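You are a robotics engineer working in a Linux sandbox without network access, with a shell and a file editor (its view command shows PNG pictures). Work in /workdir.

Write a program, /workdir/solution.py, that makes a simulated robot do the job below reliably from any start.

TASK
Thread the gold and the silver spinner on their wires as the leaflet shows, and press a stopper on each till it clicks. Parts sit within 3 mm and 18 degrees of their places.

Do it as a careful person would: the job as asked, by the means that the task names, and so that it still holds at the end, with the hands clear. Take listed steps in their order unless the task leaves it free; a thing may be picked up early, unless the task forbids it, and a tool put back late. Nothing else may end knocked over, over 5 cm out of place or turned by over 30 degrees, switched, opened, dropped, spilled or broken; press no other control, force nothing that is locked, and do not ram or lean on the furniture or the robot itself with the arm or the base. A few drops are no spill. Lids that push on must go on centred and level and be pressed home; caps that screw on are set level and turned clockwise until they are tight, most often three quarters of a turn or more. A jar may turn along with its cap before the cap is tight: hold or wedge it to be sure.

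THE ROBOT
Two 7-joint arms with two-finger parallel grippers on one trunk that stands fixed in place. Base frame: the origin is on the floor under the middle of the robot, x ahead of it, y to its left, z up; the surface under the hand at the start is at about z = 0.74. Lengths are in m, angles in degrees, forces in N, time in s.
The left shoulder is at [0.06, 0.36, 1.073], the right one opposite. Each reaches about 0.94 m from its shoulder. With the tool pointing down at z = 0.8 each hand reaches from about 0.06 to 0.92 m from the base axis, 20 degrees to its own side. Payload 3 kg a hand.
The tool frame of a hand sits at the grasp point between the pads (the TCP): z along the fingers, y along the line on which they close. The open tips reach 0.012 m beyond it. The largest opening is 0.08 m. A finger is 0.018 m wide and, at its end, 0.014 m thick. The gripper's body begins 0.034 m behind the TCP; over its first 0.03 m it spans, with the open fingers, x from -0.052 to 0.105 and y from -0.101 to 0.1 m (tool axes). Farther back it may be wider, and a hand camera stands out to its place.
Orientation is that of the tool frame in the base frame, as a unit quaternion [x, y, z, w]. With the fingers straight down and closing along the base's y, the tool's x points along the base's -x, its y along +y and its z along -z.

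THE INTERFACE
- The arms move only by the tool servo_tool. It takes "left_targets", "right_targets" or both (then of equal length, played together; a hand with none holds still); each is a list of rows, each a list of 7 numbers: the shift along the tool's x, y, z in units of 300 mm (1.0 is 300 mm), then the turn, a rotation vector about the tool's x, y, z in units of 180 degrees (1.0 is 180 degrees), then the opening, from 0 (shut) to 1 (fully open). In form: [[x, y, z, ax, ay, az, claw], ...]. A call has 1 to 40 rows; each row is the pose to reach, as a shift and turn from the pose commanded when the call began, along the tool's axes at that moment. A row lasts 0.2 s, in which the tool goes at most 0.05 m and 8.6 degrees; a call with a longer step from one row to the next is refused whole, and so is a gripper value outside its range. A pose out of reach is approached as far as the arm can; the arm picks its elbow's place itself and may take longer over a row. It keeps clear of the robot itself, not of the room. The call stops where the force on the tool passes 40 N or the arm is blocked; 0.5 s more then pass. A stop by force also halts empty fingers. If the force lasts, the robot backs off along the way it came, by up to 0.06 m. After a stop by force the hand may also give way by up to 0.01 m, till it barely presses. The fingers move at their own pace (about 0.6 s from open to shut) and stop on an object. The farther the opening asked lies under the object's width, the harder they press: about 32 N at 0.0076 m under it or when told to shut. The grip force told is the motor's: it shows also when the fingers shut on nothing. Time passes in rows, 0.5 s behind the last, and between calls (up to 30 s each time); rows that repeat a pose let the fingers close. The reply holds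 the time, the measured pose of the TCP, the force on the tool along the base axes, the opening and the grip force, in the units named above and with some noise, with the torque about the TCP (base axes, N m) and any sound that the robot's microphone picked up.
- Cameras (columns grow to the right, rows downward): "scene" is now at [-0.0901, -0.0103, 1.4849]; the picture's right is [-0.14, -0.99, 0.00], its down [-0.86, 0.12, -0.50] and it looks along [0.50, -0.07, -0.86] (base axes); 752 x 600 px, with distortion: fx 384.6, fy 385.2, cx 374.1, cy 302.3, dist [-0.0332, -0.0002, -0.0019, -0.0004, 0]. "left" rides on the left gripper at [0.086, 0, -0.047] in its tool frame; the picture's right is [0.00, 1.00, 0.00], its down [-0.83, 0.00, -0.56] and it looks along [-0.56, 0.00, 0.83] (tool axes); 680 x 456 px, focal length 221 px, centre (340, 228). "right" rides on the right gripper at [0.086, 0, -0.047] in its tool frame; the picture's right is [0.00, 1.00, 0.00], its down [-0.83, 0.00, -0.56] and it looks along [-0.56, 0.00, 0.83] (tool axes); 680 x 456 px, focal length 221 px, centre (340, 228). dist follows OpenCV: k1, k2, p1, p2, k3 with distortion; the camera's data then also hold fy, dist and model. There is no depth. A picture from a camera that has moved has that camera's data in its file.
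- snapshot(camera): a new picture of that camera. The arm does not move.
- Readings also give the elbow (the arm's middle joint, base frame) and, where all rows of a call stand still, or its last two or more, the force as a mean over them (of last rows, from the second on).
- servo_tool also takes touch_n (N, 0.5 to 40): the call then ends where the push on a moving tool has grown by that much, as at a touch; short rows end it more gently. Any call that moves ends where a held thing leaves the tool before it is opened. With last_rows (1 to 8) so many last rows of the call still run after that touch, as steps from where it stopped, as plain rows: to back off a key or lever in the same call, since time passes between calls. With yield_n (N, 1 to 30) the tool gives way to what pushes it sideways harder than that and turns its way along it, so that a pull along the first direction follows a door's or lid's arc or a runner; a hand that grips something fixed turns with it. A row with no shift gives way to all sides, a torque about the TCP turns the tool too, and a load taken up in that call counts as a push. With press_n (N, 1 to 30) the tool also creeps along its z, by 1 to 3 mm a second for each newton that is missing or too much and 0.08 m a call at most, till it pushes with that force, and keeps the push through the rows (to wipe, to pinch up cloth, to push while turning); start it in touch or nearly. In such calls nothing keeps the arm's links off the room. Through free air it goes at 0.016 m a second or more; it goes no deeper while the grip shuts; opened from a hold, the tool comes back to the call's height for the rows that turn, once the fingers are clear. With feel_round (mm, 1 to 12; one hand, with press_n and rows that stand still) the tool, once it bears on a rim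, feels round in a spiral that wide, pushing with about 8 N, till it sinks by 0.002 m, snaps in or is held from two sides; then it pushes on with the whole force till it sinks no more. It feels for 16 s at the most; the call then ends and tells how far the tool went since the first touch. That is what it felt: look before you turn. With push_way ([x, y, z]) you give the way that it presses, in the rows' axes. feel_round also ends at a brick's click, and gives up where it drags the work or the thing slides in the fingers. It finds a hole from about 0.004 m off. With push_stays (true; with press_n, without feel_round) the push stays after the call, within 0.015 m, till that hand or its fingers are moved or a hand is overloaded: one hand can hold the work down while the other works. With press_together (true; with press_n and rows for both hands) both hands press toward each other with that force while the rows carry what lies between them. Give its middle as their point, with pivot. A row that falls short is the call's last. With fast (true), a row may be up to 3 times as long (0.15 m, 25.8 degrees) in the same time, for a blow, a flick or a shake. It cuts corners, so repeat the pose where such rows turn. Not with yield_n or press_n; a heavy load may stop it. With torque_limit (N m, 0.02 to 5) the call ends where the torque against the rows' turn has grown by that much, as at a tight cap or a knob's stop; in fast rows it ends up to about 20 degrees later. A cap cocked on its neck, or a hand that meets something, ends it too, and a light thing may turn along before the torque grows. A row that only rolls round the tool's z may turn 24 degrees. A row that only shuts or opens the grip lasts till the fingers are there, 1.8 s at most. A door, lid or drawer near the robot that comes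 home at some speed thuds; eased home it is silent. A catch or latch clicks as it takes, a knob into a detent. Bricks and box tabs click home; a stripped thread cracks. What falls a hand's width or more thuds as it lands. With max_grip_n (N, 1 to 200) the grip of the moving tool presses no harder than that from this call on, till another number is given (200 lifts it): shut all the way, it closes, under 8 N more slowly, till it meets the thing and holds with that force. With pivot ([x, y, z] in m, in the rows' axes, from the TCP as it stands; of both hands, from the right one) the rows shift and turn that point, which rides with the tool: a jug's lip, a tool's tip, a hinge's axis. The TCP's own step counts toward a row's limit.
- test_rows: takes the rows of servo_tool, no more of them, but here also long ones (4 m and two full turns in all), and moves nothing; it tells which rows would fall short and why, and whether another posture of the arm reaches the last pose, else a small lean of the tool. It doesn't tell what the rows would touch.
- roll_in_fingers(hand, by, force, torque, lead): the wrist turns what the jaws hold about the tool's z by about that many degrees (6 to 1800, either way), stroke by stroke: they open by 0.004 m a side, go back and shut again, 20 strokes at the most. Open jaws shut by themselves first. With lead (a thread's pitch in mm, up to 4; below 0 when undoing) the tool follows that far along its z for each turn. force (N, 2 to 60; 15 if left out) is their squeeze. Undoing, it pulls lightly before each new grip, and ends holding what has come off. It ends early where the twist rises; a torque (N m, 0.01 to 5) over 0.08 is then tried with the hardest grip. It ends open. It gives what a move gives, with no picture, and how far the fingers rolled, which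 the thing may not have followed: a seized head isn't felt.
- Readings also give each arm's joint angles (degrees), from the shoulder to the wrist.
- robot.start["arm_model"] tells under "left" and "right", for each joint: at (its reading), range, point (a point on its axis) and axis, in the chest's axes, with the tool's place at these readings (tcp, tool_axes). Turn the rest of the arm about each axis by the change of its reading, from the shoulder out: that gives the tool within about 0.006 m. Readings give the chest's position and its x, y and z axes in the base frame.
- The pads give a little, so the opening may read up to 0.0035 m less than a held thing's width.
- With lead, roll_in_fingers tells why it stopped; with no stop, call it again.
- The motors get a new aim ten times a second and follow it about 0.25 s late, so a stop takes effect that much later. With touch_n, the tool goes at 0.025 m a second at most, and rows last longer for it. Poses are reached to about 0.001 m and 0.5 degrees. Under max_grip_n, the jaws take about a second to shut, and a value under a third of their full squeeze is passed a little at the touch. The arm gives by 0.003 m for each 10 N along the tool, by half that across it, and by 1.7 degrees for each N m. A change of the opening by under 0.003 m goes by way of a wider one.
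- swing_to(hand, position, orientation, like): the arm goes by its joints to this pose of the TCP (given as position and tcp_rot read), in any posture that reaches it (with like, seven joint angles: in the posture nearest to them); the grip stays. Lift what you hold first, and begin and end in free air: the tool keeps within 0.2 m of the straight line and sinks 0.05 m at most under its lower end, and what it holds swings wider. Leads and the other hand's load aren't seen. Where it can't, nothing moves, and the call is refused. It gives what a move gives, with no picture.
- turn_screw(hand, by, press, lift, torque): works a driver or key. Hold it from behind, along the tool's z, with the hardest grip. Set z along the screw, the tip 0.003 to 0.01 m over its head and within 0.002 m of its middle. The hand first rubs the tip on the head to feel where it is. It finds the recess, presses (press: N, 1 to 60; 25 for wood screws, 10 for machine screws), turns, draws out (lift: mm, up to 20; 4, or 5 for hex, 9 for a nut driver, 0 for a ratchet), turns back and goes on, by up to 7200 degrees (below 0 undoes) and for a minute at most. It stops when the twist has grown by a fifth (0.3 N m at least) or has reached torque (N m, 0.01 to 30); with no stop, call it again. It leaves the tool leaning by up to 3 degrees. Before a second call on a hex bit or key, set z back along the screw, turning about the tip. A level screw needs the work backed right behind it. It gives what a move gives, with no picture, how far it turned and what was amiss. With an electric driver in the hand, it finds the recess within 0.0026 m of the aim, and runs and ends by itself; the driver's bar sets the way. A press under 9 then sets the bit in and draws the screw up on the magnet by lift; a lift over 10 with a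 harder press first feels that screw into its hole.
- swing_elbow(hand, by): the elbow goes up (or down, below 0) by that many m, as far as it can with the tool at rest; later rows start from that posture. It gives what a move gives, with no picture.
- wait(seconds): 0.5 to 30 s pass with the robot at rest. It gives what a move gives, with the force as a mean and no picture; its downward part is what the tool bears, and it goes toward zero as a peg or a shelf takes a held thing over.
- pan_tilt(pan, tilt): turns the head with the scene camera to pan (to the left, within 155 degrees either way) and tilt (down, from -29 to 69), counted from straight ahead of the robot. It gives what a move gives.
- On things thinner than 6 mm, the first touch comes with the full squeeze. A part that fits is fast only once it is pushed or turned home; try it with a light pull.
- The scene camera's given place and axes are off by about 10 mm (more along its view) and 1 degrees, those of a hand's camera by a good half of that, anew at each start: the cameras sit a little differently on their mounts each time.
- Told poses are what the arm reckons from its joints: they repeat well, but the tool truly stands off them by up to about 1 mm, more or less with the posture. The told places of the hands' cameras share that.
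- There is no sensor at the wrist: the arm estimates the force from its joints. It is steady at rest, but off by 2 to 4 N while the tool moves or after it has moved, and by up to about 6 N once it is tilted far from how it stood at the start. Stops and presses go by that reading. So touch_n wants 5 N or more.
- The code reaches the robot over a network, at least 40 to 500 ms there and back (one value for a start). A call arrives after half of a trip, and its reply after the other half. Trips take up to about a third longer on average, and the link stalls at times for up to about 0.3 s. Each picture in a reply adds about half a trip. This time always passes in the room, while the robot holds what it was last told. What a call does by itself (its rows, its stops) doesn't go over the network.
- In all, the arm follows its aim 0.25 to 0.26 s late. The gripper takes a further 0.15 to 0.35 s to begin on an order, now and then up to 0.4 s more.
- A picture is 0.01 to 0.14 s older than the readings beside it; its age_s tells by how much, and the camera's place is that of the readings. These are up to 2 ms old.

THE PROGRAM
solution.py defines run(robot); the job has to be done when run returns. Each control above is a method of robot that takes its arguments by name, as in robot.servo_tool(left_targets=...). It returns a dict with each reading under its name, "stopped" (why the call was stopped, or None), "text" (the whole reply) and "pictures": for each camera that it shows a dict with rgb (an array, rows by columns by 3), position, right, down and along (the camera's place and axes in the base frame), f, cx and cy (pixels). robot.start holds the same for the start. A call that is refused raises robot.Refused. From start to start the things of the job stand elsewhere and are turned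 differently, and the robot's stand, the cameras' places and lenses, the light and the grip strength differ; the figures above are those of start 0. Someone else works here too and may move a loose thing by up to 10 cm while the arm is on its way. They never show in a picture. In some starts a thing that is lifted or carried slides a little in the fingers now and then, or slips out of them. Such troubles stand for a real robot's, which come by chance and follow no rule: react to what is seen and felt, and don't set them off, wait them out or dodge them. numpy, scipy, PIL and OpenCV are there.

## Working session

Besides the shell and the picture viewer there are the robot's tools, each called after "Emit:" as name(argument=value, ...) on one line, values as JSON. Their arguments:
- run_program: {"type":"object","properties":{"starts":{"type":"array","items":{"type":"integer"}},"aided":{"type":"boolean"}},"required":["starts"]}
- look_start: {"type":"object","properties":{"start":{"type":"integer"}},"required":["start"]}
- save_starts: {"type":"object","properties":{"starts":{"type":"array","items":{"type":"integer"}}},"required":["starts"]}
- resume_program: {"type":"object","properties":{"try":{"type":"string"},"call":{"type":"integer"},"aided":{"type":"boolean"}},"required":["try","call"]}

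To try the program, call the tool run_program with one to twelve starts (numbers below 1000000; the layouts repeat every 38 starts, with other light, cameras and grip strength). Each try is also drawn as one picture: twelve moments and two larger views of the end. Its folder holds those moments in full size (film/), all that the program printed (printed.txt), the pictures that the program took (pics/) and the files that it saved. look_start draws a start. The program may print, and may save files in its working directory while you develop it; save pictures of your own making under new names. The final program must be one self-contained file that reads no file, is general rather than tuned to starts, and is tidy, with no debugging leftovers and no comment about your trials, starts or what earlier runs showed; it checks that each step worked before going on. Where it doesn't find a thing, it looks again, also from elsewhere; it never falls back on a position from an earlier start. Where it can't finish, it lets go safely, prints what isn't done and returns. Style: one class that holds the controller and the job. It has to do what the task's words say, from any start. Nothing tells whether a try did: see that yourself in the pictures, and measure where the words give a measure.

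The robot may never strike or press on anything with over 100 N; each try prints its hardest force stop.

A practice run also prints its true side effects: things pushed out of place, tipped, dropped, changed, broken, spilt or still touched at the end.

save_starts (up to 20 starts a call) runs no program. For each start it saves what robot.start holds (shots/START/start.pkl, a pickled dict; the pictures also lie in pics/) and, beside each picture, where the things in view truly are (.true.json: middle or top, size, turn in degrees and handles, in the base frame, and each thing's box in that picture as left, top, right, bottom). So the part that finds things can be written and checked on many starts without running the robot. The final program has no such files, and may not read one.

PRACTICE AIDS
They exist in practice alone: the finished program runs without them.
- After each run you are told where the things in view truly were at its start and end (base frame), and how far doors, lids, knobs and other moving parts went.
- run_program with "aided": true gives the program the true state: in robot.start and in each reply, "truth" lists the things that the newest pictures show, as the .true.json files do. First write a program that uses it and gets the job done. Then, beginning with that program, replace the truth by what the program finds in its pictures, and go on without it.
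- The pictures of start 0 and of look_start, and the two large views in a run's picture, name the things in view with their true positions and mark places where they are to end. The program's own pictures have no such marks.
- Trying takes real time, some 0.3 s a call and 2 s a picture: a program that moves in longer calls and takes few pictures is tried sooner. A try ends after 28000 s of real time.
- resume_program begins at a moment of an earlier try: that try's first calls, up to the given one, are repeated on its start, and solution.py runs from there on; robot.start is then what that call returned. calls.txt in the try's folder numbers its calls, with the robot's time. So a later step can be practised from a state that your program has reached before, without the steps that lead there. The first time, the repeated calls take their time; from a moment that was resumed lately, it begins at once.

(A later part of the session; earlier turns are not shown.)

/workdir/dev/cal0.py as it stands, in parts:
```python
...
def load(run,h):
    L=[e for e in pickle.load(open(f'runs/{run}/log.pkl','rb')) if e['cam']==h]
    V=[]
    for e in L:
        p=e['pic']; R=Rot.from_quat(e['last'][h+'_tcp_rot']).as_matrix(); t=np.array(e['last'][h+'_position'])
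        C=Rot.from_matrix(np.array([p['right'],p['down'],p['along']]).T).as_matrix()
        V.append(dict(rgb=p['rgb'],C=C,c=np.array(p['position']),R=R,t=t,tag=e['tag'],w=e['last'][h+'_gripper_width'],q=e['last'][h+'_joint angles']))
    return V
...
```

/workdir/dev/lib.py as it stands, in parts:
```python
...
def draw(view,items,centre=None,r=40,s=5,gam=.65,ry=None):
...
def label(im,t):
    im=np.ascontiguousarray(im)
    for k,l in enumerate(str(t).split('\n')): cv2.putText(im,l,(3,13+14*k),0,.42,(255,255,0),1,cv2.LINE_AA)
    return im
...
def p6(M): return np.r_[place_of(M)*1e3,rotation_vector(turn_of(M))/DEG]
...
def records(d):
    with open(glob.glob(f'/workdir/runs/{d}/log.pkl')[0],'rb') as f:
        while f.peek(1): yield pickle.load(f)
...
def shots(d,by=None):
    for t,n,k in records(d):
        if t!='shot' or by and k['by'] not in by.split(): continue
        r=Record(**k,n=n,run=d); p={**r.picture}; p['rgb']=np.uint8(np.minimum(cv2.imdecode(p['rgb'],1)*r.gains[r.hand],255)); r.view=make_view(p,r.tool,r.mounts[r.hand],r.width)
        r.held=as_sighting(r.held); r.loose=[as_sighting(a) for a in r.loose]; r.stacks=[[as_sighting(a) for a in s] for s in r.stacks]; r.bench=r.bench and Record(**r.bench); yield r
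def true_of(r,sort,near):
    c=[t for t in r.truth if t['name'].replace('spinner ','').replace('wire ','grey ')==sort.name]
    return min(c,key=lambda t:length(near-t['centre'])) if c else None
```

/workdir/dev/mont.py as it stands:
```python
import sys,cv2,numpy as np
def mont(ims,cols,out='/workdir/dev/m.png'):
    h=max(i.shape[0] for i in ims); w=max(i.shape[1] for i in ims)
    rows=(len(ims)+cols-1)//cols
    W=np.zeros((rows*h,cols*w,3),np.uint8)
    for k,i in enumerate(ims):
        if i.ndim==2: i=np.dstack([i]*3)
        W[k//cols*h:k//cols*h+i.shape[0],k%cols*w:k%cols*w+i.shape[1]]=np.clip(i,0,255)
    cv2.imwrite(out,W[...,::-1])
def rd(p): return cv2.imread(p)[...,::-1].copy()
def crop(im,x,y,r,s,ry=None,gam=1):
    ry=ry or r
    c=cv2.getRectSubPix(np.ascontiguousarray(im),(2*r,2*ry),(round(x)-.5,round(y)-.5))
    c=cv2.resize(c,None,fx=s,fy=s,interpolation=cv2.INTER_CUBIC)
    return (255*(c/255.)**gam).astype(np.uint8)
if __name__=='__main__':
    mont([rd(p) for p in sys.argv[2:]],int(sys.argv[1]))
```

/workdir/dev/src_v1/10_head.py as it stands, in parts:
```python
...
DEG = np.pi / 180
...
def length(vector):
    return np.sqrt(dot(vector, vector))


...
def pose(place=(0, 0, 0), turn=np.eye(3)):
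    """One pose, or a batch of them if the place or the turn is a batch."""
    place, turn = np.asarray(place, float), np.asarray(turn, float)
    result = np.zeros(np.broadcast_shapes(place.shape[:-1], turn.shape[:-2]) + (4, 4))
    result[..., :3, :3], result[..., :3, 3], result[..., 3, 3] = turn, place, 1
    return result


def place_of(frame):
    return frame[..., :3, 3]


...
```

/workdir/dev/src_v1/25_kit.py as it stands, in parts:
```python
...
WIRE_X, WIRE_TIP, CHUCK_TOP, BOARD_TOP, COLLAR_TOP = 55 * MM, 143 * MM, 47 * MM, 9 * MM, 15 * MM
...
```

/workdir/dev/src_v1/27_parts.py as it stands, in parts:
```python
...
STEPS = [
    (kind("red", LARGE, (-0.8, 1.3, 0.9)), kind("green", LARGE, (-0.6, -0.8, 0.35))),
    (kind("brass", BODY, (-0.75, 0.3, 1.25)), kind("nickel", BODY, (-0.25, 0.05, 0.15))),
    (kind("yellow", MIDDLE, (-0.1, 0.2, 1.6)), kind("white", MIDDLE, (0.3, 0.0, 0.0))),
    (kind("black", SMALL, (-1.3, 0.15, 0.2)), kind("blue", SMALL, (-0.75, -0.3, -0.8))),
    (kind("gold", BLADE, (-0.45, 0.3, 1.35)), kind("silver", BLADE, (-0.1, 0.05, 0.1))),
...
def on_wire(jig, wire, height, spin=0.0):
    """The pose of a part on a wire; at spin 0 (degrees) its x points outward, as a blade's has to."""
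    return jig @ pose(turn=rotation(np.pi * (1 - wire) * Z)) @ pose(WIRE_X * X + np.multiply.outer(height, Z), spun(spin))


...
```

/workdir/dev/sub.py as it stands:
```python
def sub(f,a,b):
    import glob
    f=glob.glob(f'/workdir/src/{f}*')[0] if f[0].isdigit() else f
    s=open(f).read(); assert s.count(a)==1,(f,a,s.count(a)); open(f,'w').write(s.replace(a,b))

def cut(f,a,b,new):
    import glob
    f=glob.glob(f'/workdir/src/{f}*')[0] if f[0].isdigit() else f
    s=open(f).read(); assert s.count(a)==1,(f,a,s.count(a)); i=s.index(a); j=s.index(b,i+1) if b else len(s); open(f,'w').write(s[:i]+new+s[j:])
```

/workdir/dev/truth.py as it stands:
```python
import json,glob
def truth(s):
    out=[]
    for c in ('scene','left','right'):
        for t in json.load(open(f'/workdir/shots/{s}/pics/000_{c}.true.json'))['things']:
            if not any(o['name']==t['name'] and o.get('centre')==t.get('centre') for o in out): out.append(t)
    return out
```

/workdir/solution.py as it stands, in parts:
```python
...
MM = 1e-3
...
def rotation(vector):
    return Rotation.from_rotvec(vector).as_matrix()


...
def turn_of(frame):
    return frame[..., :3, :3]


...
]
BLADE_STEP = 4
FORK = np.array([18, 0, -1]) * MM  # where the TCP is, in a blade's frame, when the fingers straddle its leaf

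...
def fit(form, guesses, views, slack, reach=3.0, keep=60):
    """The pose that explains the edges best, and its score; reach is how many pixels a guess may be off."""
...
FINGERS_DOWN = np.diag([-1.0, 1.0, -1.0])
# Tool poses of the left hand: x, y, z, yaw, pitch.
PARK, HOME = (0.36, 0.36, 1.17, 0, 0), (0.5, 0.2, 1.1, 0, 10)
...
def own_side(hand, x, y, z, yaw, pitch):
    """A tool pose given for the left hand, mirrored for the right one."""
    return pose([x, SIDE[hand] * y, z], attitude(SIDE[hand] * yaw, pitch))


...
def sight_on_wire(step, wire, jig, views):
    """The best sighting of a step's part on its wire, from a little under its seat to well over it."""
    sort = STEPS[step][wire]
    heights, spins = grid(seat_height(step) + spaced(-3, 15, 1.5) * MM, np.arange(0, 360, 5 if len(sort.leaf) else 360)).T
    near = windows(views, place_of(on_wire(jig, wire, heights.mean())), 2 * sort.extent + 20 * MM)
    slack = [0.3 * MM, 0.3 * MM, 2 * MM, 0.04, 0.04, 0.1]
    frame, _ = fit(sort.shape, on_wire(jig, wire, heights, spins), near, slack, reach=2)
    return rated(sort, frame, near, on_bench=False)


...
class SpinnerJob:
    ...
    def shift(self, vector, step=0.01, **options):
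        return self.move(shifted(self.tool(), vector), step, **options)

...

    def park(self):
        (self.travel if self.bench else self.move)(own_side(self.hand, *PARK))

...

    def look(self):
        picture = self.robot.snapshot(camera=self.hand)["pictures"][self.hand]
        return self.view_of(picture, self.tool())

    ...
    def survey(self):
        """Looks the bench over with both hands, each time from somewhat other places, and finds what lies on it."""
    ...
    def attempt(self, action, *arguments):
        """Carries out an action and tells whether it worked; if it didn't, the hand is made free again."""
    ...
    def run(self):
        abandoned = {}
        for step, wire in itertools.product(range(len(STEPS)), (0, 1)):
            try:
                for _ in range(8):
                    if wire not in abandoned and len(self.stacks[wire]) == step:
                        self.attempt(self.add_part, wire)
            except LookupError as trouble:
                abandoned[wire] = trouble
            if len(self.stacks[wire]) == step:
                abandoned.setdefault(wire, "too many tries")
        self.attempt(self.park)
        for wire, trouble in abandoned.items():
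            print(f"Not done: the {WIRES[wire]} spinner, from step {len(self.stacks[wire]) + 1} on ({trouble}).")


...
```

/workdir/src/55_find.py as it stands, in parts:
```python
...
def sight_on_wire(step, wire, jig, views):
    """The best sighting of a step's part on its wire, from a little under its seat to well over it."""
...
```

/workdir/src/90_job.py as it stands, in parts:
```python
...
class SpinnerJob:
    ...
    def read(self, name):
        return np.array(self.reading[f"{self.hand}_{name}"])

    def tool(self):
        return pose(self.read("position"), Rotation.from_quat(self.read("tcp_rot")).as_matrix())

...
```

Emit:
run_program(starts=[1], aided=true)

```text
start 1: the program ran to its end; ended at 139 s after 49 calls; force stops 1, the hardest at 40 N; side effects: none; picture: runs/016_start1/film.png
truly, at the start (base frame, m): spinner jig middle [0.552, 0.0, 0.811], turned -168.0 degrees; red bead middle [0.659, 0.388, 0.747], turned -112.0 degrees; brass spinner body middle [0.781, 0.133, 0.753], turned -14.0 degrees; yellow bead middle [0.505, 0.266, 0.746], turned -156.0 degrees; black bead middle [0.665, 0.191, 0.76], turned 89.0 degrees; gold spinner blade middle [0.784, 0.3, 0.744], turned -134.0 degrees; orange bead middle [0.597, 0.253, 0.76], turned 89.0 degrees; green bead middle [0.783, 0.018, 0.747], turned 168.0 degrees; nickel spinner body middle [0.715, 0.092, 0.753], turned -39.0 degrees; white bead middle [0.556, -0.251, 0.755], turned 121.0 degrees; blue bead middle [0.683, -0.183, 0.76], turned -90.0 degrees; silver spinner blade middle [0.742, -0.026, 0.744], turned -102.0 degrees; pink bead middle [0.613, -0.243, 0.76], turned -90.0 degrees; wire stopper middle [0.737, 0.001, 0.746], turned -52.0 degrees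; wire stopper middle [0.566, -0.336, 0.755], turned 147.0 degrees; silver spinner board middle [0.638, -0.243, 0.769], turned -90.0 degrees
truly, at the end (base frame, m): spinner jig middle [0.552, 0.0, 0.811], turned -168.0 degrees; red bead middle [0.659, 0.388, 0.747], turned -112.0 degrees; brass spinner body middle [0.781, 0.133, 0.753], turned -14.0 degrees; yellow bead middle [0.505, 0.266, 0.746], turned -156.0 degrees; black bead middle [0.665, 0.191, 0.76], turned 89.0 degrees; gold spinner blade middle [0.784, 0.3, 0.744], turned -134.0 degrees; orange bead middle [0.597, 0.253, 0.76], turned 89.0 degrees; green bead middle [0.783, 0.018, 0.747], turned 168.0 degrees; nickel spinner body middle [0.715, 0.092, 0.753], turned -39.0 degrees; white bead middle [0.556, -0.251, 0.755], turned 121.0 degrees; blue bead middle [0.683, -0.183, 0.76], turned -90.0 degrees; silver spinner blade middle [0.742, -0.026, 0.744], turned -102.0 degrees; pink bead middle [0.613, -0.243, 0.76], turned -90.0 degrees; wire stopper middle [0.737, 0.001, 0.746], turned -52.0 degrees; wire stopper middle [0.566, -0.336, 0.755], turned 147.0 degrees; silver spinner board middle [0.638, -0.243, 0.769], turned -90.0 degrees
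```

```bash
cd /workdir; cat runs/016_start1/out.txt | tr -s ' '
```

```text
park l [ 36. 36. 117.] lean 0 [ 1 -48 -1 146 -1 82 1] side 0.00
3 surv r [ 50. -20. 110.] lean 9 [ 12 -9 6 123 4 76 17] side 0.01
5 surv r [ 50. -32. 100.] lean 0 [ 6 -12 -1 144 0 49 5] side -0.00
7 surv r [ 68. -33. 100.] lean 24 [ 8 21 1 101 -26 69 -59] side -0.00
9 surv r [ 70. -30. 100.] lean 9 [ 8 26 -2 91 0 73 -5] side 0.00
11 surv r [ 68. -15. 100.] lean 10 [ 8 19 11 106 5 48 -45] side -0.01
13 surv r [ 70. -8. 100.] lean 15 [20 42 2 65 4 87 22] side -0.00
15 surv r [ 55. -12. 100.] lean 0 [ 29 4 -3 125 1 51 75] side 0.00
17 surv r [ 50. -12. 100.] lean 10 [ 28 2 -1 126 5 62 25] side 0.00
park r [ 36. -36. 117.] lean 0 [ 17 -50 -12 146 -9 83 10] side -0.07
20 surv l [ 50. 20. 110.] lean 9 [ 7 -10 12 123 5 76 16] side -0.01
22 surv l [ 50. 32. 100.] lean 0 [ 1 -13 4 144 1 49 4] side -0.00
24 surv l [ 68. 33. 100.] lean 25 [ 3 21 7 100 -28 70 -58] side 0.01
26 surv l [ 70. 30. 100.] lean 9 [ 3 26 3 91 -2 73 -4] side 0.00
28 surv l [ 68. 15. 100.] lean 10 [ 3 19 16 107 2 48 -44] side 0.02
30 surv l [ 70. 8. 100.] lean 15 [18 42 6 66 1 87 23] side 0.01
32 surv l [ 55. 12. 100.] lean 0 [ 25 4 1 124 1 51 76] side 0.00
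34 surv l [ 50. 12. 100.] lean 10 [ 24 2 4 126 5 62 25] side 0.00
238 look l [ 61. 1. 100.] lean 0 [ 20 21 14 101 -6 58 -83] side 0.02
park l [ 36. 36. 117.] lean 0 [ -3 -48 2 145 2 82 -2] side -0.01
244 exam r [ 56. -25. 100.] lean 0 [ 41 -2 -29 131 -1 50 -65] side -0.00
261 aim r [ 50. -1. 100.] lean 0 [ 52 7 -14 121 2 53 -49] side 0.01
277 look r [ 50. -1. 100.] lean 0 [ 51 6 -13 122 2 51 -54] side 0.01
park r [ 36. -36. 117.] lean 0 [ 23 -50 -16 145 -12 85 14] side -0.10
283 exam l [ 66. 19. 100.] lean 0 [ 7 17 9 106 -3 56 -23] side 0.01
304 look l [ 60. 1. 100.] lean 0 [ 21 21 14 101 -6 59 6] side 0.02
321 exam l [ 57. 11. 100.] lean 4 [ 10 10 18 117 -8 56 -62] side 0.02
339 aim l [ 61. 2. 100.] lean 80 [ 0 41 17 89 62 92 51] side 0.04
359 look l [ 61. 1. 100.] lean 0 [ 13 23 22 100 -9 60 -81] side 0.04
park l [ 36. 36. 117.] lean 0 [-10 -49 7 146 6 83 -6] side -0.04
365 exam r [ 68. -18. 100.] lean 0 [ 35 22 -21 101 9 59 -36] side 0.03
382 aim r [ 50. -1. 100.] lean 0 [ 52 7 -14 121 2 52 -19] side 0.01
401 look r [ 50. -1. 100.] lean 0 [ 52 7 -13 121 2 52 -23] side 0.01
park r [ 36. -36. 117.] lean 0 [ 26 -51 -18 145 -14 85 16] side -0.11
407 exam l [ 74. 32. 100.] lean 3 [ 1 27 2 91 2 63 -140] side 0.00
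425 aim l [ 61. 1. 100.] lean 39 [ 28 47 -6 59 27 108 34] side -0.01
445 look l [ 61. 1. 100.] lean 0 [ 28 21 6 101 -2 58 -86] side 0.01
park l [ 36. 36. 117.] lean 0 [ 4 -48 -3 145 -2 83 3] side 0.02
451 exam r [ 74. -4. 100.] lean 0 [ 37 44 -18 65 13 72 -61] side 0.03
493 aim r [ 50. -1. 100.] lean 39 [ 93 0 -57 138 -71 16 89] side -0.01
512 look r [ 50. -1. 100.] lean 0 [ 91 11 -54 121 12 53 -15] side 0.05
elbow r [ 50. -1. 100.] lean 0 [ 91 11 -54 121 12 53 -15] side 0.05
time_s: 133.0
left_position: [0.3599, 0.3592, 1.1711]
left_tcp_rot: [0.001, 1.0, 0.001, 0.001]
left_wrist_force: [-0.9, 1.5, -1.0]
left_wrist_torque: [-0.12, 0.05, 0.03]
left_gripper_width: 0.0801
lef
 47 133 ! stopped in row 6 (right hand): the force on the tool passed its limit at 40 N (the readings are from after the stop); the commanded pose is now the measured one None [ 434.4 -167.7 1076.3] [1.8, -0.8, 1.5]
park r [ 43. -17. 108.] lean 0 [ 76 -33 -45 141 -24 65 23] side -0.13
swing l [ 36. 36. 117.] lean 0 [ 0 -48 0 145 0 82 0] side 0.00
time_s: 136.4
left_position: [0.3601, 0.3601, 1.1712]
left_tcp_rot: [0.001, 1.0, 0.0, 0.001]
left_wrist_force: [0.7, 0.6, -1.3]
left_wrist_torque: [0.08, 0.14, 0.07]
left_gripper_width: 0.0801
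left_fi
swing r [ 43. -17. 108.] lean 0 [ 25 -23 2 142 1 60 2] side 0.00
time_s: 138.6
left_position: [0.3602, 0.3589, 1.1712]
left_tcp_rot: [0.001, 1.0, 0.001, 0.001]
left_wrist_force: [0.3, 0.3, -1.2]
left_wrist_torque: [0.02, 0.04, 0.04]
left_gripper_width: 0.0801
left_
 49 139 END cpu 2 [0, 0]
```

```bash
cd /workdir && cat > /tmp/a.py <<'EOF'
exec(open('/workdir/dev/lib.py').read())
B=pickle.load(open('dev/bench9.pkl','rb'))
for s,b in B.items(): print(s,p6(b.table)[[0,1,5]].round(),p6(b.leaflet)[[0,1,5]].round(),p6(b.jig)[[0,1,5]].round())
for t,n,k in records('015_start1'):
    if k['bench']: print(p6(k['bench']['table'])); break
EOF
python /tmp/a.py; cat > dev/wire0.py <<'EOF'
exec(open('/workdir/dev/lib.py').read())
ims=[]
for d in sys.argv[1:]:
  for r in shots(d,'look_at'):
    for w in (0,1):
        tip=place_of(on_wire(r.bench.jig,w,WIRE_TIP)); sort=STEPS[4][w]; t=true_of(r,sort,tip)
        if not t or length(place_of(r.tool)-tip)>.06 or t['centre'][2]<.82: continue
        s=sight_on_wire(4,w,r.bench.jig,[r.view]); e=(np.arctan2(s.pose[1,0],s.pose[0,0])/DEG-t['yaw']+180)%360-180
        side=(np.arctan2(r.tool[1,0],r.tool[0,0])/DEG-t['yaw']+180)%360-180
        ims.append(label(draw(r.view,[(sort.shape,s.pose)],centre=np.array(t['centre']),r=50,s=2),'%d r%.2f e%d side%d'%(r.n,s.rating,e,side)))
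mont(ims[:35],7)
EOF
python dev/wire0.py 015_start0 015_start1
```

```text
0 [646. -48.  -0.] [823. -72. -91.] [455. -42.  -7.]
3 [748. -98.   0.] [916.  20. -88.] [ 704. -129.    4.]
4 [ 747. -149.    0.] [872. -65. -88.] [ 759. -143. -147.]
6 [698.   2.   0.] [853. -40. -96.] [564.  21.  97.]
7 [643. -47.  -0.] [ 802. -150.  -90.] [ 672.   24. -179.]
11 [698. -99.   0.] [ 870. -113.  -91.] [ 668. -125. -159.]
15 [ 748. -148.    0.] [ 911. -112.  -83.] [717. -89. -26.]
16 [798. -97.   0.] [ 942. -148.  -84.] [ 587. -106.  -24.]
21 [698. -48.   0.] [ 866. -121.  -90.] [593. -29. -63.]
22 [698. -47.   0.] [869.  49. -88.] [651. -26.  17.]
25 [747.   3.  -0.] [935.  85. -90.] [ 772.  -17. -169.]
29 [698.  52.   0.] [859.  -6. -90.] [ 593.   68. -126.]
[646.     2.11 740.    -0.     0.     0.05]
```

View /workdir/dev/m.png

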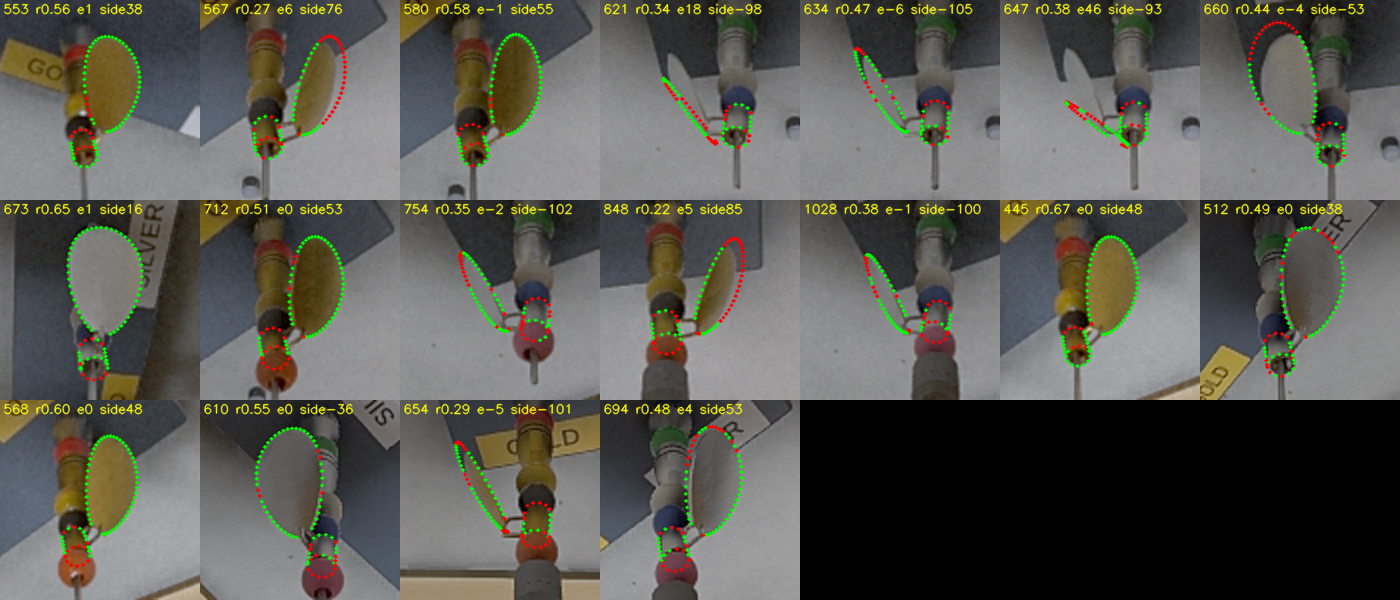

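```bash
cd /workdir && cat > /tmp/e5.py <<'EOF'
import sys; sys.path.insert(0,'/workdir/dev')
from sub import sub,cut
sub('40','''# Tool poses of the left hand''','''EASY_POSTURE = [0, -20, 0, 130, 0, 70, 0]  # joint angles in degrees, with the elbow over the shoulder
# Tool poses of the left hand''')
cut('90','    def park(self):','    def look(self):','''    def withdraw(self, station=PARK):
        """Rises and goes by the joints to a station, which also keeps the elbow from drifting toward the wall."""
        self.shift(max(1.0 - self.tool()[2, 3], 0) * Z, 0.045)
        goal = own_side(self.hand, *station)
        self.reading = self.robot.swing_to(hand=self.hand, position=place_of(goal).tolist(), like=EASY_POSTURE,
                                           orientation=Rotation.from_matrix(turn_of(goal)).as_quat().tolist())

    def use(self, hand):
        if hand != self.hand:
            self.withdraw()
            self.hand = hand

''')
sub('90','self.attempt(self.park)','self.attempt(self.withdraw)')
sub('90','''        sort = STEPS[step][wire]
        plan = self.pick_up''','''        sort = STEPS[step][wire]
        if abs(self.read("joint angles")[2]) > 25:
            self.withdraw(HOME)
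        plan = self.pick_up''')
sub('55','''    frame, _ = fit(sort.shape, on_wire(jig, wire, heights, spins), near, slack, reach=2)''','''    droop = pose(turn=rotation(DROOP * (step == BLADE_STEP) * Y))
    frame, _ = fit(sort.shape, on_wire(jig, wire, heights, spins) @ droop, near, slack, reach=2)''')
sub('55','[0.3 * MM, 0.3 * MM, 2 * MM, 0.04, 0.04, 0.1]','[0.3 * MM, 0.3 * MM, 2 * MM, 0.02, 0.02, 0.1]')
sub('27','''BLADE_STEP = 4
''','''BLADE_STEP, DROOP = 4, 9 * DEG
''')
EOF
python /tmp/e5.py; cat > dev/exp7.py <<'EOF'
def _main(J):
    globals()['find_parts']=lambda *a:[]
    J.survey(); J.withdraw(); print(J.read('joint angles'),J.reading['stopped'])
EOF
cat src/*.py dev/trace.py dev/exp7.py > solution.py
```

```text
(no output)
```

Emit:
run_program(starts=[2,5,8,9,10,12,13,14,17,18,19,20], aided=true)

```text
start 2: the program ran to its end; ended at 71 s after 38 calls; force stops 0; side effects: none; picture: runs/017_start2/film.png
truly, at the start (base frame, m): spinner jig middle [0.532, -0.015, 0.811], turned -17.0 degrees; red bead middle [0.654, 0.384, 0.747], turned -108.0 degrees; brass spinner body middle [0.745, 0.155, 0.753], turned 33.0 degrees; yellow bead middle [0.751, 0.331, 0.746], turned 20.0 degrees; black bead middle [0.681, 0.196, 0.76], turned 92.0 degrees; gold spinner blade middle [0.595, 0.154, 0.748], turned 165.0 degrees; orange bead middle [0.609, 0.254, 0.76], turned 92.0 degrees; green bead middle [0.7, -0.146, 0.756], turned -158.0 degrees; nickel spinner body middle [0.555, -0.364, 0.753], turned 39.0 degrees; white bead middle [0.754, -0.14, 0.746], turned 115.0 degrees; blue bead middle [0.67, -0.152, 0.76], turned -95.0 degrees; silver spinner blade middle [0.745, -0.224, 0.744], turned 41.0 degrees; pink bead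 middle [0.595, -0.206, 0.76], turned -95.0 degrees; wire stopper middle [0.712, -0.006, 0.746], turned -51.0 degrees; wire stopper middle [0.731, -0.372, 0.746], turned 36.0 degrees; gold spinner board middle [0.634, 0.255, 0.769], turned -88.0 degrees
truly, at the end (base frame, m): spinner jig middle [0.532, -0.015, 0.811], turned -17.0 degrees; red bead middle [0.654, 0.384, 0.747], turned -108.0 degrees; brass spinner body middle [0.745, 0.155, 0.753], turned 33.0 degrees; yellow bead middle [0.751, 0.331, 0.746], turned 20.0 degrees; black bead middle [0.681, 0.196, 0.76], turned 92.0 degrees; gold spinner blade middle [0.595, 0.154, 0.748], turned 165.0 degrees; orange bead middle [0.609, 0.254, 0.76], turned 92.0 degrees; green bead middle [0.7, -0.146, 0.756], turned -158.0 degrees; nickel spinner body middle [0.555, -0.364, 0.753], turned 39.0 degrees; blue bead middle [0.67, -0.152, 0.76], turned -95.0 degrees; silver spinner blade middle [0.745, -0.224, 0.744], turned 41.0 degrees; pink bead middle [0.595, -0.206, 0.76], turned -95.0 degrees; wire stopper middle [0.712, -0.006, 0.746], turned -51.0 degrees; wire stopper middle [0.731, -0.372, 0.746], turned 36.0 degrees

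start 5: the program ran to its end; ended at 71 s after 38 calls; force stops 0; side effects: none; picture: runs/017_start5/film.png
truly, at the start (base frame, m): spinner jig middle [0.741, 0.011, 0.811], turned -77.0 degrees; red bead middle [0.88, 0.219, 0.747], turned -179.0 degrees; brass spinner body middle [0.675, 0.357, 0.753], turned 74.0 degrees; yellow bead middle [0.802, 0.139, 0.746], turned 86.0 degrees; black bead middle [0.783, 0.187, 0.76], turned 90.0 degrees; gold spinner blade middle [0.586, 0.244, 0.745], turned -124.0 degrees; orange bead middle [0.713, 0.247, 0.76], turned 90.0 degrees; green bead middle [0.58, -0.057, 0.747], turned 40.0 degrees; nickel spinner body middle [0.728, -0.378, 0.753], turned 65.0 degrees; white bead middle [0.845, -0.223, 0.746], turned -77.0 degrees; blue bead middle [0.783, -0.183, 0.76], turned -90.0 degrees; silver spinner blade middle [0.666, -0.144, 0.75], turned 55.0 degrees; pink bead middle [0.713, -0.243, 0.76], turned -90.0 degrees; wire stopper middle [0.868, 0.045, 0.746], turned -137.0 degrees; wire stopper middle [0.813, -0.235, 0.755], turned -115.0 degrees; gold spinner board middle [0.738, 0.247, 0.769], turned -90.0 degrees
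truly, at the end (base frame, m): spinner jig middle [0.741, 0.011, 0.811], turned -77.0 degrees; red bead middle [0.88, 0.219, 0.747], turned -179.0 degrees; brass spinner body middle [0.675, 0.357, 0.753], turned 74.0 degrees; yellow bead middle [0.802, 0.139, 0.746], turned 86.0 degrees; black bead middle [0.783, 0.187, 0.76], turned 90.0 degrees; gold spinner blade middle [0.586, 0.244, 0.745], turned -124.0 degrees; orange bead middle [0.713, 0.247, 0.76], turned 90.0 degrees; green bead middle [0.58, -0.057, 0.747], turned 40.0 degrees; nickel spinner body middle [0.728, -0.378, 0.753], turned 65.0 degrees; silver spinner blade middle [0.666, -0.144, 0.75], turned 55.0 degrees; pink bead middle [0.713, -0.243, 0.76], turned -90.0 degrees; wire stopper middle [0.868, 0.045, 0.746], turned -137.0 degrees; wire stopper middle [0.813, -0.235, 0.755], turned -115.0 degrees

start 8: the program ran to its end; ended at 79 s after 38 calls; force stops 0; side effects: none; picture: runs/017_start8/film.png
truly, at the start (base frame, m): spinner jig middle [0.776, 0.001, 0.811], turned -96.0 degrees; red bead middle [0.892, -0.083, 0.747], turned -163.0 degrees; brass spinner body middle [0.717, 0.381, 0.753], turned -18.0 degrees; yellow bead middle [0.685, 0.264, 0.746], turned -18.0 degrees; black bead middle [0.839, 0.188, 0.76], turned 88.0 degrees; gold spinner blade middle [0.669, 0.141, 0.744], turned 85.0 degrees; orange bead middle [0.771, 0.251, 0.76], turned 88.0 degrees; green bead middle [0.752, -0.127, 0.747], turned -74.0 degrees; nickel spinner body middle [0.852, 0.005, 0.753], turned -114.0 degrees; white bead middle [0.696, -0.026, 0.746], turned -175.0 degrees; blue bead middle [0.851, -0.189, 0.76], turned -96.0 degrees; silver spinner blade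 middle [0.794, -0.323, 0.753], turned -54.0 degrees; pink bead middle [0.775, -0.241, 0.76], turned -96.0 degrees; wire stopper middle [0.645, 0.014, 0.746], turned 70.0 degrees; wire stopper middle [0.699, -0.066, 0.746], turned -101.0 degrees; silver spinner board middle [0.8, -0.244, 0.769], turned -96.0 degrees
truly, at the end (base frame, m): spinner jig middle [0.776, 0.001, 0.811], turned -96.0 degrees; red bead middle [0.892, -0.083, 0.747], turned -163.0 degrees; brass spinner body middle [0.717, 0.381, 0.753], turned -18.0 degrees; yellow bead middle [0.685, 0.264, 0.746], turned -18.0 degrees; black bead middle [0.839, 0.188, 0.76], turned 88.0 degrees; gold spinner blade middle [0.669, 0.141, 0.744], turned 85.0 degrees; orange bead middle [0.771, 0.251, 0.76], turned 88.0 degrees; green bead middle [0.752, -0.127, 0.747], turned -74.0 degrees; nickel spinner body middle [0.852, 0.005, 0.753], turned -114.0 degrees; white bead middle [0.696, -0.026, 0.746], turned -175.0 degrees; silver spinner blade middle [0.794, -0.323, 0.753], turned -54.0 degrees; pink bead middle [0.775, -0.241, 0.76], turned -96.0 degrees; wire stopper middle [0.645, 0.014, 0.746], turned 70.0 degrees; wire stopper middle [0.699, -0.066, 0.746], turned -101.0 degrees

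start 9: the program ran to its end; ended at 66 s after 38 calls; force stops 0; side effects: none; picture: runs/017_start9/film.png
truly, at the start (base frame, m): spinner jig middle [0.72, -0.09, 0.811], turned 179.0 degrees; red bead middle [0.864, 0.303, 0.747], turned -22.0 degrees; brass spinner body middle [0.585, 0.063, 0.753], turned 73.0 degrees; yellow bead middle [0.605, 0.188, 0.746], turned 53.0 degrees; black bead middle [0.786, 0.114, 0.76], turned 97.0 degrees; gold spinner blade middle [0.753, -0.001, 0.744], turned 12.0 degrees; orange bead middle [0.709, 0.165, 0.76], turned 97.0 degrees; green bead middle [0.613, -0.189, 0.747], turned -76.0 degrees; nickel spinner body middle [0.714, -0.368, 0.762], turned 116.0 degrees; white bead middle [0.851, -0.164, 0.746], turned -104.0 degrees; blue bead middle [0.787, -0.231, 0.76], turned -88.0 degrees; silver spinner blade middle [0.692, -0.185, 0.745], turned 29.0 degrees; pink bead middle [0.72, -0.293, 0.76], turned -88.0 degrees; wire stopper middle [0.833, 0.165, 0.746], turned -170.0 degrees; wire stopper middle [0.832, 0.035, 0.746], turned -94.0 degrees; silver spinner board middle [0.745, -0.292, 0.769], turned -88.0 degrees
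truly, at the end (base frame, m): spinner jig middle [0.72, -0.09, 0.811], turned 179.0 degrees; red bead middle [0.864, 0.303, 0.747], turned -22.0 degrees; brass spinner body middle [0.585, 0.063, 0.753], turned 73.0 degrees; yellow bead middle [0.605, 0.188, 0.746], turned 53.0 degrees; black bead middle [0.786, 0.114, 0.76], turned 97.0 degrees; gold spinner blade middle [0.753, -0.001, 0.744], turned 12.0 degrees; orange bead middle [0.709, 0.165, 0.76], turned 97.0 degrees; green bead middle [0.613, -0.189, 0.747], turned -76.0 degrees; nickel spinner body middle [0.714, -0.368, 0.762], turned 116.0 degrees; blue bead middle [0.787, -0.231, 0.76], turned -88.0 degrees; silver spinner blade middle [0.692, -0.185, 0.745], turned 29.0 degrees; pink bead middle [0.72, -0.293, 0.76], turned -88.0 degrees; wire stopper middle [0.833, 0.165, 0.746], turned -170.0 degrees; wire stopper middle [0.832, 0.035, 0.746], turned -94.0 degrees

start 10: the program ran to its end; ended at 75 s after 38 calls; force stops 0; side effects: none; picture: runs/017_start10/film.png
truly, at the start (base frame, m): spinner jig middle [0.614, 0.041, 0.811], turned 179.0 degrees; red bead middle [0.633, 0.325, 0.747], turned -162.0 degrees; brass spinner body middle [0.623, -0.081, 0.753], turned 45.0 degrees; yellow bead middle [0.749, 0.321, 0.755], turned 68.0 degrees; black bead middle [0.801, 0.162, 0.76], turned 87.0 degrees; gold spinner blade middle [0.793, 0.024, 0.744], turned 16.0 degrees; orange bead middle [0.734, 0.226, 0.76], turned 87.0 degrees; green bead middle [0.767, -0.239, 0.756], turned 110.0 degrees; nickel spinner body middle [0.6, -0.147, 0.753], turned 138.0 degrees; white bead middle [0.81, -0.383, 0.746], turned -16.0 degrees; blue bead middle [0.809,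 -0.193, 0.76], turned -91.0 degrees; silver spinner blade middle [0.601, -0.236, 0.744], turned 65.0 degrees; pink bead middle [0.738, -0.251, 0.76], turned -91.0 degrees; wire stopper middle [0.613, 0.265, 0.746], turned -83.0 degrees; wire stopper middle [0.741, -0.13, 0.746], turned -18.0 degrees; gold spinner board middle [0.759, 0.224, 0.769], turned -93.0 degrees
truly, at the end (base frame, m): spinner jig middle [0.614, 0.041, 0.811], turned 179.0 degrees; red bead middle [0.633, 0.325, 0.747], turned -162.0 degrees; brass spinner body middle [0.623, -0.081, 0.753], turned 45.0 degrees; black bead middle [0.801, 0.162, 0.76], turned 87.0 degrees; gold spinner blade middle [0.793, 0.024, 0.744], turned 16.0 degrees; orange bead middle [0.734, 0.226, 0.76], turned 87.0 degrees; green bead middle [0.767, -0.239, 0.756], turned 110.0 degrees; nickel spinner body middle [0.6, -0.147, 0.753], turned 138.0 degrees; white bead middle [0.81, -0.383, 0.746], turned -16.0 degrees; silver spinner blade middle [0.601, -0.236, 0.744], turned 65.0 degrees; pink bead middle [0.738, -0.251, 0.76], turned -91.0 degrees; wire stopper middle [0.613, 0.265, 0.746], turned -83.0 degrees

start 12: the program ran to its end; ended at 77 s after 38 calls; force stops 0; side effects: none; picture: runs/017_start12/film.png
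truly, at the start (base frame, m): spinner jig middle [0.645, -0.118, 0.811], turned -93.0 degrees; red bead middle [0.729, -0.073, 0.747], turned 143.0 degrees; brass spinner body middle [0.574, 0.203, 0.753], turned 171.0 degrees; yellow bead middle [0.757, 0.117, 0.755], turned -67.0 degrees; black bead middle [0.733, 0.087, 0.76], turned 90.0 degrees; gold spinner blade middle [0.589, 0.044, 0.748], turned 15.0 degrees; orange bead middle [0.663, 0.147, 0.76], turned 90.0 degrees; green bead middle [0.564, -0.347, 0.747], turned 70.0 degrees; nickel spinner body middle [0.783, -0.097, 0.753], turned -166.0 degrees; white bead middle [0.752, -0.496, 0.746], turned 23.0 degrees; silver spinner blade middle [0.786, -0.178, 0.744], turned 79.0 degrees; pink bead middle [0.677, -0.336, 0.76], turned -91.0 degrees; wire stopper middle [0.563, -0.119, 0.746], turned -124.0 degrees; wire stopper middle [0.691, -0.307, 0.755], turned -18.0 degrees; gold spinner board middle [0.688, 0.147, 0.769], turned -90.0 degrees; silver spinner board middle [0.702, -0.337, 0.769], turned -91.0 degrees
truly, at the end (base frame, m): spinner jig middle [0.645, -0.118, 0.811], turned -93.0 degrees; brass spinner body middle [0.574, 0.203, 0.753], turned 171.0 degrees; yellow bead middle [0.757, 0.117, 0.755], turned -67.0 degrees; black bead middle [0.733, 0.087, 0.76], turned 90.0 degrees; gold spinner blade middle [0.589, 0.044, 0.748], turned 15.0 degrees; orange bead middle [0.663, 0.147, 0.76], turned 90.0 degrees; green bead middle [0.564, -0.347, 0.747], turned 70.0 degrees; nickel spinner body middle [0.783, -0.097, 0.753], turned -166.0 degrees; blue bead middle [0.748, -0.278, 0.76], turned -91.0 degrees; silver spinner blade middle [0.786, -0.178, 0.744], turned 79.0 degrees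; pink bead middle [0.677, -0.336, 0.76], turned -91.0 degrees; wire stopper middle [0.563, -0.119, 0.746], turned -124.0 degrees; wire stopper middle [0.691, -0.307, 0.755], turned -18.0 degrees

start 13: the program ran to its end; ended at 68 s after 38 calls; force stops 0; side effects: none; picture: runs/017_start13/film.png
truly, at the start (base frame, m): spinner jig middle [0.52, 0.056, 0.811], turned -115.0 degrees; red bead middle [0.757, 0.132, 0.747], turned -118.0 degrees; brass spinner body middle [0.551, 0.194, 0.753], turned 121.0 degrees; yellow bead middle [0.763, 0.05, 0.746], turned 104.0 degrees; black bead middle [0.668, 0.227, 0.76], turned 83.0 degrees; gold spinner blade middle [0.63, 0.398, 0.748], turned -126.0 degrees; orange bead middle [0.606, 0.295, 0.76], turned 83.0 degrees; green bead middle [0.578, -0.326, 0.747], turned 106.0 degrees; nickel spinner body middle [0.564, -0.26, 0.762], turned 41.0 degrees; white bead middle [0.758, -0.321, 0.746], turned 51.0 degrees; blue bead middle [0.676, -0.13, 0.76], turned -92.0 degrees; silver spinner blade middle [0.768, -0.143, 0.744], turned -101.0 degrees; pink bead middle [0.604, -0.187, 0.76], turned -92.0 degrees; wire stopper middle [0.506, 0.201, 0.746], turned -180.0 degrees; wire stopper middle [0.742, 0.003, 0.746], turned -60.0 degrees; gold spinner board middle [0.631, 0.292, 0.769], turned -97.0 degrees
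truly, at the end (base frame, m): spinner jig middle [0.52, 0.056, 0.811], turned -115.0 degrees; red bead middle [0.757, 0.132, 0.747], turned -118.0 degrees; brass spinner body middle [0.551, 0.194, 0.753], turned 121.0 degrees; yellow bead middle [0.763, 0.05, 0.746], turned 104.0 degrees; black bead middle [0.668, 0.227, 0.76], turned 83.0 degrees; gold spinner blade middle [0.63, 0.398, 0.748], turned -126.0 degrees; orange bead middle [0.606, 0.295, 0.76], turned 83.0 degrees; green bead middle [0.578, -0.326, 0.747], turned 106.0 degrees; nickel spinner body middle [0.564, -0.26, 0.762], turned 41.0 degrees; white bead middle [0.758, -0.321, 0.746], turned 51.0 degrees; blue bead middle [0.676, -0.13, 0.76], turned -92.0 degrees; silver spinner blade middle [0.768, -0.143, 0.744], turned -101.0 degrees; pink bead middle [0.604, -0.187, 0.76], turned -92.0 degrees; wire stopper middle [0.506, 0.201, 0.746], turned -180.0 degrees; wire stopper middle [0.742, 0.003, 0.746], turned -60.0 degrees

start 14: the program ran to its end; ended at 82 s after 38 calls; force stops 0; side effects: none; picture: runs/017_start14/film.png
truly, at the start (base frame, m): spinner jig middle [0.665, -0.068, 0.811], turned -168.0 degrees; red bead middle [0.806, -0.074, 0.747], turned -124.0 degrees; brass spinner body middle [0.852, 0.14, 0.753], turned -142.0 degrees; yellow bead middle [0.851, 0.286, 0.746], turned 52.0 degrees; gold spinner blade middle [0.851, 0.238, 0.744], turned -43.0 degrees; orange bead middle [0.713, 0.197, 0.76], turned 90.0 degrees; green bead middle [0.86, -0.286, 0.747], turned 73.0 degrees; nickel spinner body middle [0.618, 0.078, 0.753], turned -26.0 degrees; white bead middle [0.606, -0.154, 0.746], turned 107.0 degrees; blue bead middle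 [0.808, -0.214, 0.76], turned -93.0 degrees; silver spinner blade middle [0.628, -0.289, 0.744], turned -102.0 degrees; pink bead middle [0.734, -0.27, 0.76], turned -93.0 degrees; wire stopper middle [0.702, 0.119, 0.755], turned -70.0 degrees; wire stopper middle [0.661, -0.421, 0.746], turned 66.0 degrees; gold spinner board middle [0.738, 0.197, 0.769], turned -90.0 degrees; silver spinner board middle [0.759, -0.271, 0.769], turned -93.0 degrees
truly, at the end (base frame, m): spinner jig middle [0.665, -0.068, 0.811], turned -168.0 degrees; brass spinner body middle [0.852, 0.14, 0.753], turned -142.0 degrees; yellow bead middle [0.851, 0.286, 0.746], turned 52.0 degrees; black bead middle [0.783, 0.137, 0.76], turned 90.0 degrees; gold spinner blade middle [0.851, 0.238, 0.744], turned -43.0 degrees; orange bead middle [0.713, 0.197, 0.76], turned 90.0 degrees; green bead middle [0.86, -0.286, 0.747], turned 73.0 degrees; nickel spinner body middle [0.618, 0.078, 0.753], turned -26.0 degrees; white bead middle [0.606, -0.154, 0.746], turned 107.0 degrees; blue bead middle [0.808, -0.214, 0.76], turned -93.0 degrees; silver spinner blade middle [0.628, -0.289, 0.744], turned -102.0 degrees; pink bead middle [0.734, -0.27, 0.76], turned -93.0 degrees; wire stopper middle [0.702, 0.119, 0.755], turned -70.0 degrees

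start 17: the program ran to its end; ended at 65 s after 38 calls; force stops 0; side effects: none; picture: runs/017_start17/film.png
truly, at the start (base frame, m): spinner jig middle [0.587, 0.048, 0.811], turned -19.0 degrees; red bead middle [0.64, -0.089, 0.747], turned 33.0 degrees; brass spinner body middle [0.686, 0.378, 0.753], turned 58.0 degrees; yellow bead middle [0.735, 0.27, 0.746], turned -8.0 degrees; black bead middle [0.683, 0.187, 0.76], turned 90.0 degrees; gold spinner blade middle [0.564, 0.405, 0.744], turned -57.0 degrees; orange bead middle [0.613, 0.247, 0.76], turned 90.0 degrees; green bead middle [0.563, -0.05, 0.747], turned -38.0 degrees; nickel spinner body middle [0.627, -0.147, 0.762], turned -86.0 degrees; white bead middle [0.76, -0.24, 0.746], turned -4.0 degrees; blue bead middle [0.682, -0.185, 0.76], turned -92.0 degrees; silver spinner blade middle [0.706, -0.136, 0.748], turned -127.0 degrees; pink bead middle [0.61, -0.242, 0.76], turned -92.0 degrees; wire stopper middle [0.771, -0.066, 0.746], turned -162.0 degrees; wire stopper middle [0.515, -0.225, 0.746], turned 143.0 degrees; silver spinner board middle [0.635, -0.243, 0.769], turned -92.0 degrees
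truly, at the end (base frame, m): spinner jig middle [0.587, 0.048, 0.811], turned -19.0 degrees; red bead middle [0.64, -0.089, 0.747], turned 33.0 degrees; brass spinner body middle [0.686, 0.378, 0.753], turned 58.0 degrees; yellow bead middle [0.735, 0.27, 0.746], turned -8.0 degrees; black bead middle [0.683, 0.187, 0.76], turned 90.0 degrees; gold spinner blade middle [0.564, 0.405, 0.744], turned -57.0 degrees; orange bead middle [0.613, 0.247, 0.76], turned 90.0 degrees; green bead middle [0.563, -0.05, 0.747], turned -38.0 degrees; nickel spinner body middle [0.627, -0.147, 0.762], turned -86.0 degrees; white bead middle [0.76, -0.24, 0.746], turned -4.0 degrees; blue bead middle [0.682, -0.185, 0.76], turned -92.0 degrees; silver spinner blade middle [0.706, -0.136, 0.748], turned -127.0 degrees; pink bead middle [0.61, -0.242, 0.76], turned -92.0 degrees; wire stopper middle [0.515, -0.225, 0.746], turned 143.0 degrees

start 18: the program ran to its end; ended at 67 s after 38 calls; force stops 0; side effects: none; picture: runs/017_start18/film.png
truly, at the start (base frame, m): spinner jig middle [0.623, 0.043, 0.811], turned 84.0 degrees; red bead middle [0.782, 0.325, 0.747], turned -62.0 degrees; brass spinner body middle [0.55, -0.069, 0.753], turned -44.0 degrees; yellow bead middle [0.454, 0.415, 0.746], turned -129.0 degrees; black bead middle [0.648, 0.257, 0.76], turned 93.0 degrees; gold spinner blade middle [0.498, 0.048, 0.744], turned 48.0 degrees; orange bead middle [0.574, 0.312, 0.76], turned 93.0 degrees; green bead middle [0.586, -0.323, 0.747], turned 9.0 degrees; nickel spinner body middle [0.479, -0.165, 0.753], turned -53.0 degrees; white bead middle [0.494, -0.209, 0.746], turned -177.0 degrees; blue bead middle [0.674, -0.156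, 0.76], turned -93.0 degrees; silver spinner blade middle [0.78, -0.125, 0.744], turned -90.0 degrees; pink bead middle [0.601, -0.213, 0.76], turned -93.0 degrees; wire stopper middle [0.729, -0.009, 0.746], turned 98.0 degrees; wire stopper middle [0.518, 0.013, 0.746], turned -57.0 degrees; silver spinner board middle [0.626, -0.214, 0.769], turned -93.0 degrees
truly, at the end (base frame, m): spinner jig middle [0.623, 0.043, 0.811], turned 84.0 degrees; red bead middle [0.782, 0.325, 0.747], turned -62.0 degrees; brass spinner body middle [0.55, -0.069, 0.753], turned -44.0 degrees; yellow bead middle [0.454, 0.415, 0.746], turned -129.0 degrees; black bead middle [0.648, 0.257, 0.76], turned 93.0 degrees; gold spinner blade middle [0.498, 0.048, 0.744], turned 48.0 degrees; orange bead middle [0.574, 0.312, 0.76], turned 93.0 degrees; green bead middle [0.586, -0.323, 0.747], turned 9.0 degrees; nickel spinner body middle [0.479, -0.165, 0.753], turned -53.0 degrees; white bead middle [0.494, -0.209, 0.746], turned -177.0 degrees; blue bead middle [0.674, -0.156, 0.76], turned -93.0 degrees; silver spinner blade middle [0.78, -0.125, 0.744], turned -90.0 degrees; pink bead middle [0.601, -0.213, 0.76], turned -93.0 degrees; wire stopper middle [0.729, -0.009, 0.746], turned 98.0 degrees; wire stopper middle [0.518, 0.013, 0.746], turned -57.0 degrees

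start 19: the program ran to its end; ended at 69 s after 38 calls; force stops 0; side effects: none; picture: runs/017_start19/film.png
truly, at the start (base frame, m): spinner jig middle [0.602, -0.106, 0.811], turned -174.0 degrees; red bead middle [0.756, 0.051, 0.747], turned -53.0 degrees; brass spinner body middle [0.796, -0.143, 0.753], turned 153.0 degrees; yellow bead middle [0.861, 0.282, 0.746], turned 25.0 degrees; black bead middle [0.76, 0.133, 0.76], turned 85.0 degrees; gold spinner blade middle [0.613, 0.017, 0.745], turned 15.0 degrees; orange bead middle [0.696, 0.199, 0.76], turned 85.0 degrees; green bead middle [0.581, -0.255, 0.747], turned 156.0 degrees; nickel spinner body middle [0.719, 0.048, 0.753], turned -53.0 degrees; white bead middle [0.866, -0.069, 0.746], turned 67.0 degrees; blue bead middle [0.783, -0.233, 0.76], turned -90.0 degrees; silver spinner blade middle [0.676, -0.27, 0.753], turned -149.0 degrees; pink bead middle [0.713, -0.293, 0.76], turned -90.0 degrees; wire stopper middle [0.662, -0.023, 0.746], turned -121.0 degrees; wire stopper middle [0.845, -0.275, 0.746], turned 132.0 degrees; gold spinner board middle [0.721, 0.197, 0.769], turned -95.0 degrees
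truly, at the end (base frame, m): spinner jig middle [0.602, -0.106, 0.811], turned -174.0 degrees; red bead middle [0.756, 0.051, 0.747], turned -53.0 degrees; brass spinner body middle [0.796, -0.143, 0.753], turned 153.0 degrees; yellow bead middle [0.861, 0.282, 0.746], turned 25.0 degrees; black bead middle [0.76, 0.133, 0.76], turned 85.0 degrees; gold spinner blade middle [0.613, 0.017, 0.745], turned 15.0 degrees; orange bead middle [0.696, 0.199, 0.76], turned 85.0 degrees; green bead middle [0.581, -0.255, 0.747], turned 156.0 degrees; nickel spinner body middle [0.719, 0.048, 0.753], turned -53.0 degrees; white bead middle [0.866, -0.069, 0.746], turned 67.0 degrees; blue bead middle [0.783, -0.233, 0.76], turned -90.0 degrees; silver spinner blade middle [0.676, -0.27, 0.753], turned -149.0 degrees; pink bead middle [0.713, -0.293, 0.76], turned -90.0 degrees; wire stopper middle [0.662, -0.023, 0.746], turned -121.0 degrees

start 20: the program ran to its end; ended at 66 s after 38 calls; force stops 0; side effects: none; picture: runs/017_start20/film.png
truly, at the start (base frame, m): spinner jig middle [0.543, -0.133, 0.811], turned -142.0 degrees; red bead middle [0.729, 0.18, 0.756], turned -163.0 degrees; brass spinner body middle [0.75, 0.108, 0.753], turned -70.0 degrees; yellow bead middle [0.534, 0.09, 0.746], turned 123.0 degrees; black bead middle [0.703, 0.04, 0.76], turned 96.0 degrees; gold spinner blade middle [0.617, 0.251, 0.744], turned -7.0 degrees; orange bead middle [0.627, 0.092, 0.76], turned 96.0 degrees; green bead middle [0.673, -0.56, 0.747], turned 137.0 degrees; nickel spinner body middle [0.524, -0.313, 0.753], turned 23.0 degrees; white bead middle [0.524, -0.492, 0.746], turned 116.0 degrees; blue bead middle [0.702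, -0.33, 0.76], turned -91.0 degrees; silver spinner blade middle [0.756, -0.115, 0.744], turned -107.0 degrees; pink bead middle [0.632, -0.39, 0.76], turned -91.0 degrees; wire stopper middle [0.658, 0.138, 0.755], turned -135.0 degrees; wire stopper middle [0.488, -0.383, 0.746], turned -95.0 degrees; gold spinner board middle [0.652, 0.094, 0.769], turned -84.0 degrees
truly, at the end (base frame, m): spinner jig middle [0.543, -0.133, 0.811], turned -142.0 degrees; red bead middle [0.729, 0.18, 0.756], turned -163.0 degrees; brass spinner body middle [0.75, 0.108, 0.753], turned -70.0 degrees; yellow bead middle [0.534, 0.09, 0.746], turned 123.0 degrees; black bead middle [0.703, 0.04, 0.76], turned 96.0 degrees; gold spinner blade middle [0.617, 0.251, 0.744], turned -7.0 degrees; orange bead middle [0.627, 0.092, 0.76], turned 96.0 degrees; nickel spinner body middle [0.524, -0.313, 0.753], turned 23.0 degrees; blue bead middle [0.702, -0.33, 0.76], turned -91.0 degrees; silver spinner blade middle [0.756, -0.115, 0.744], turned -107.0 degrees; wire stopper middle [0.658, 0.138, 0.755], turned -135.0 degrees
```

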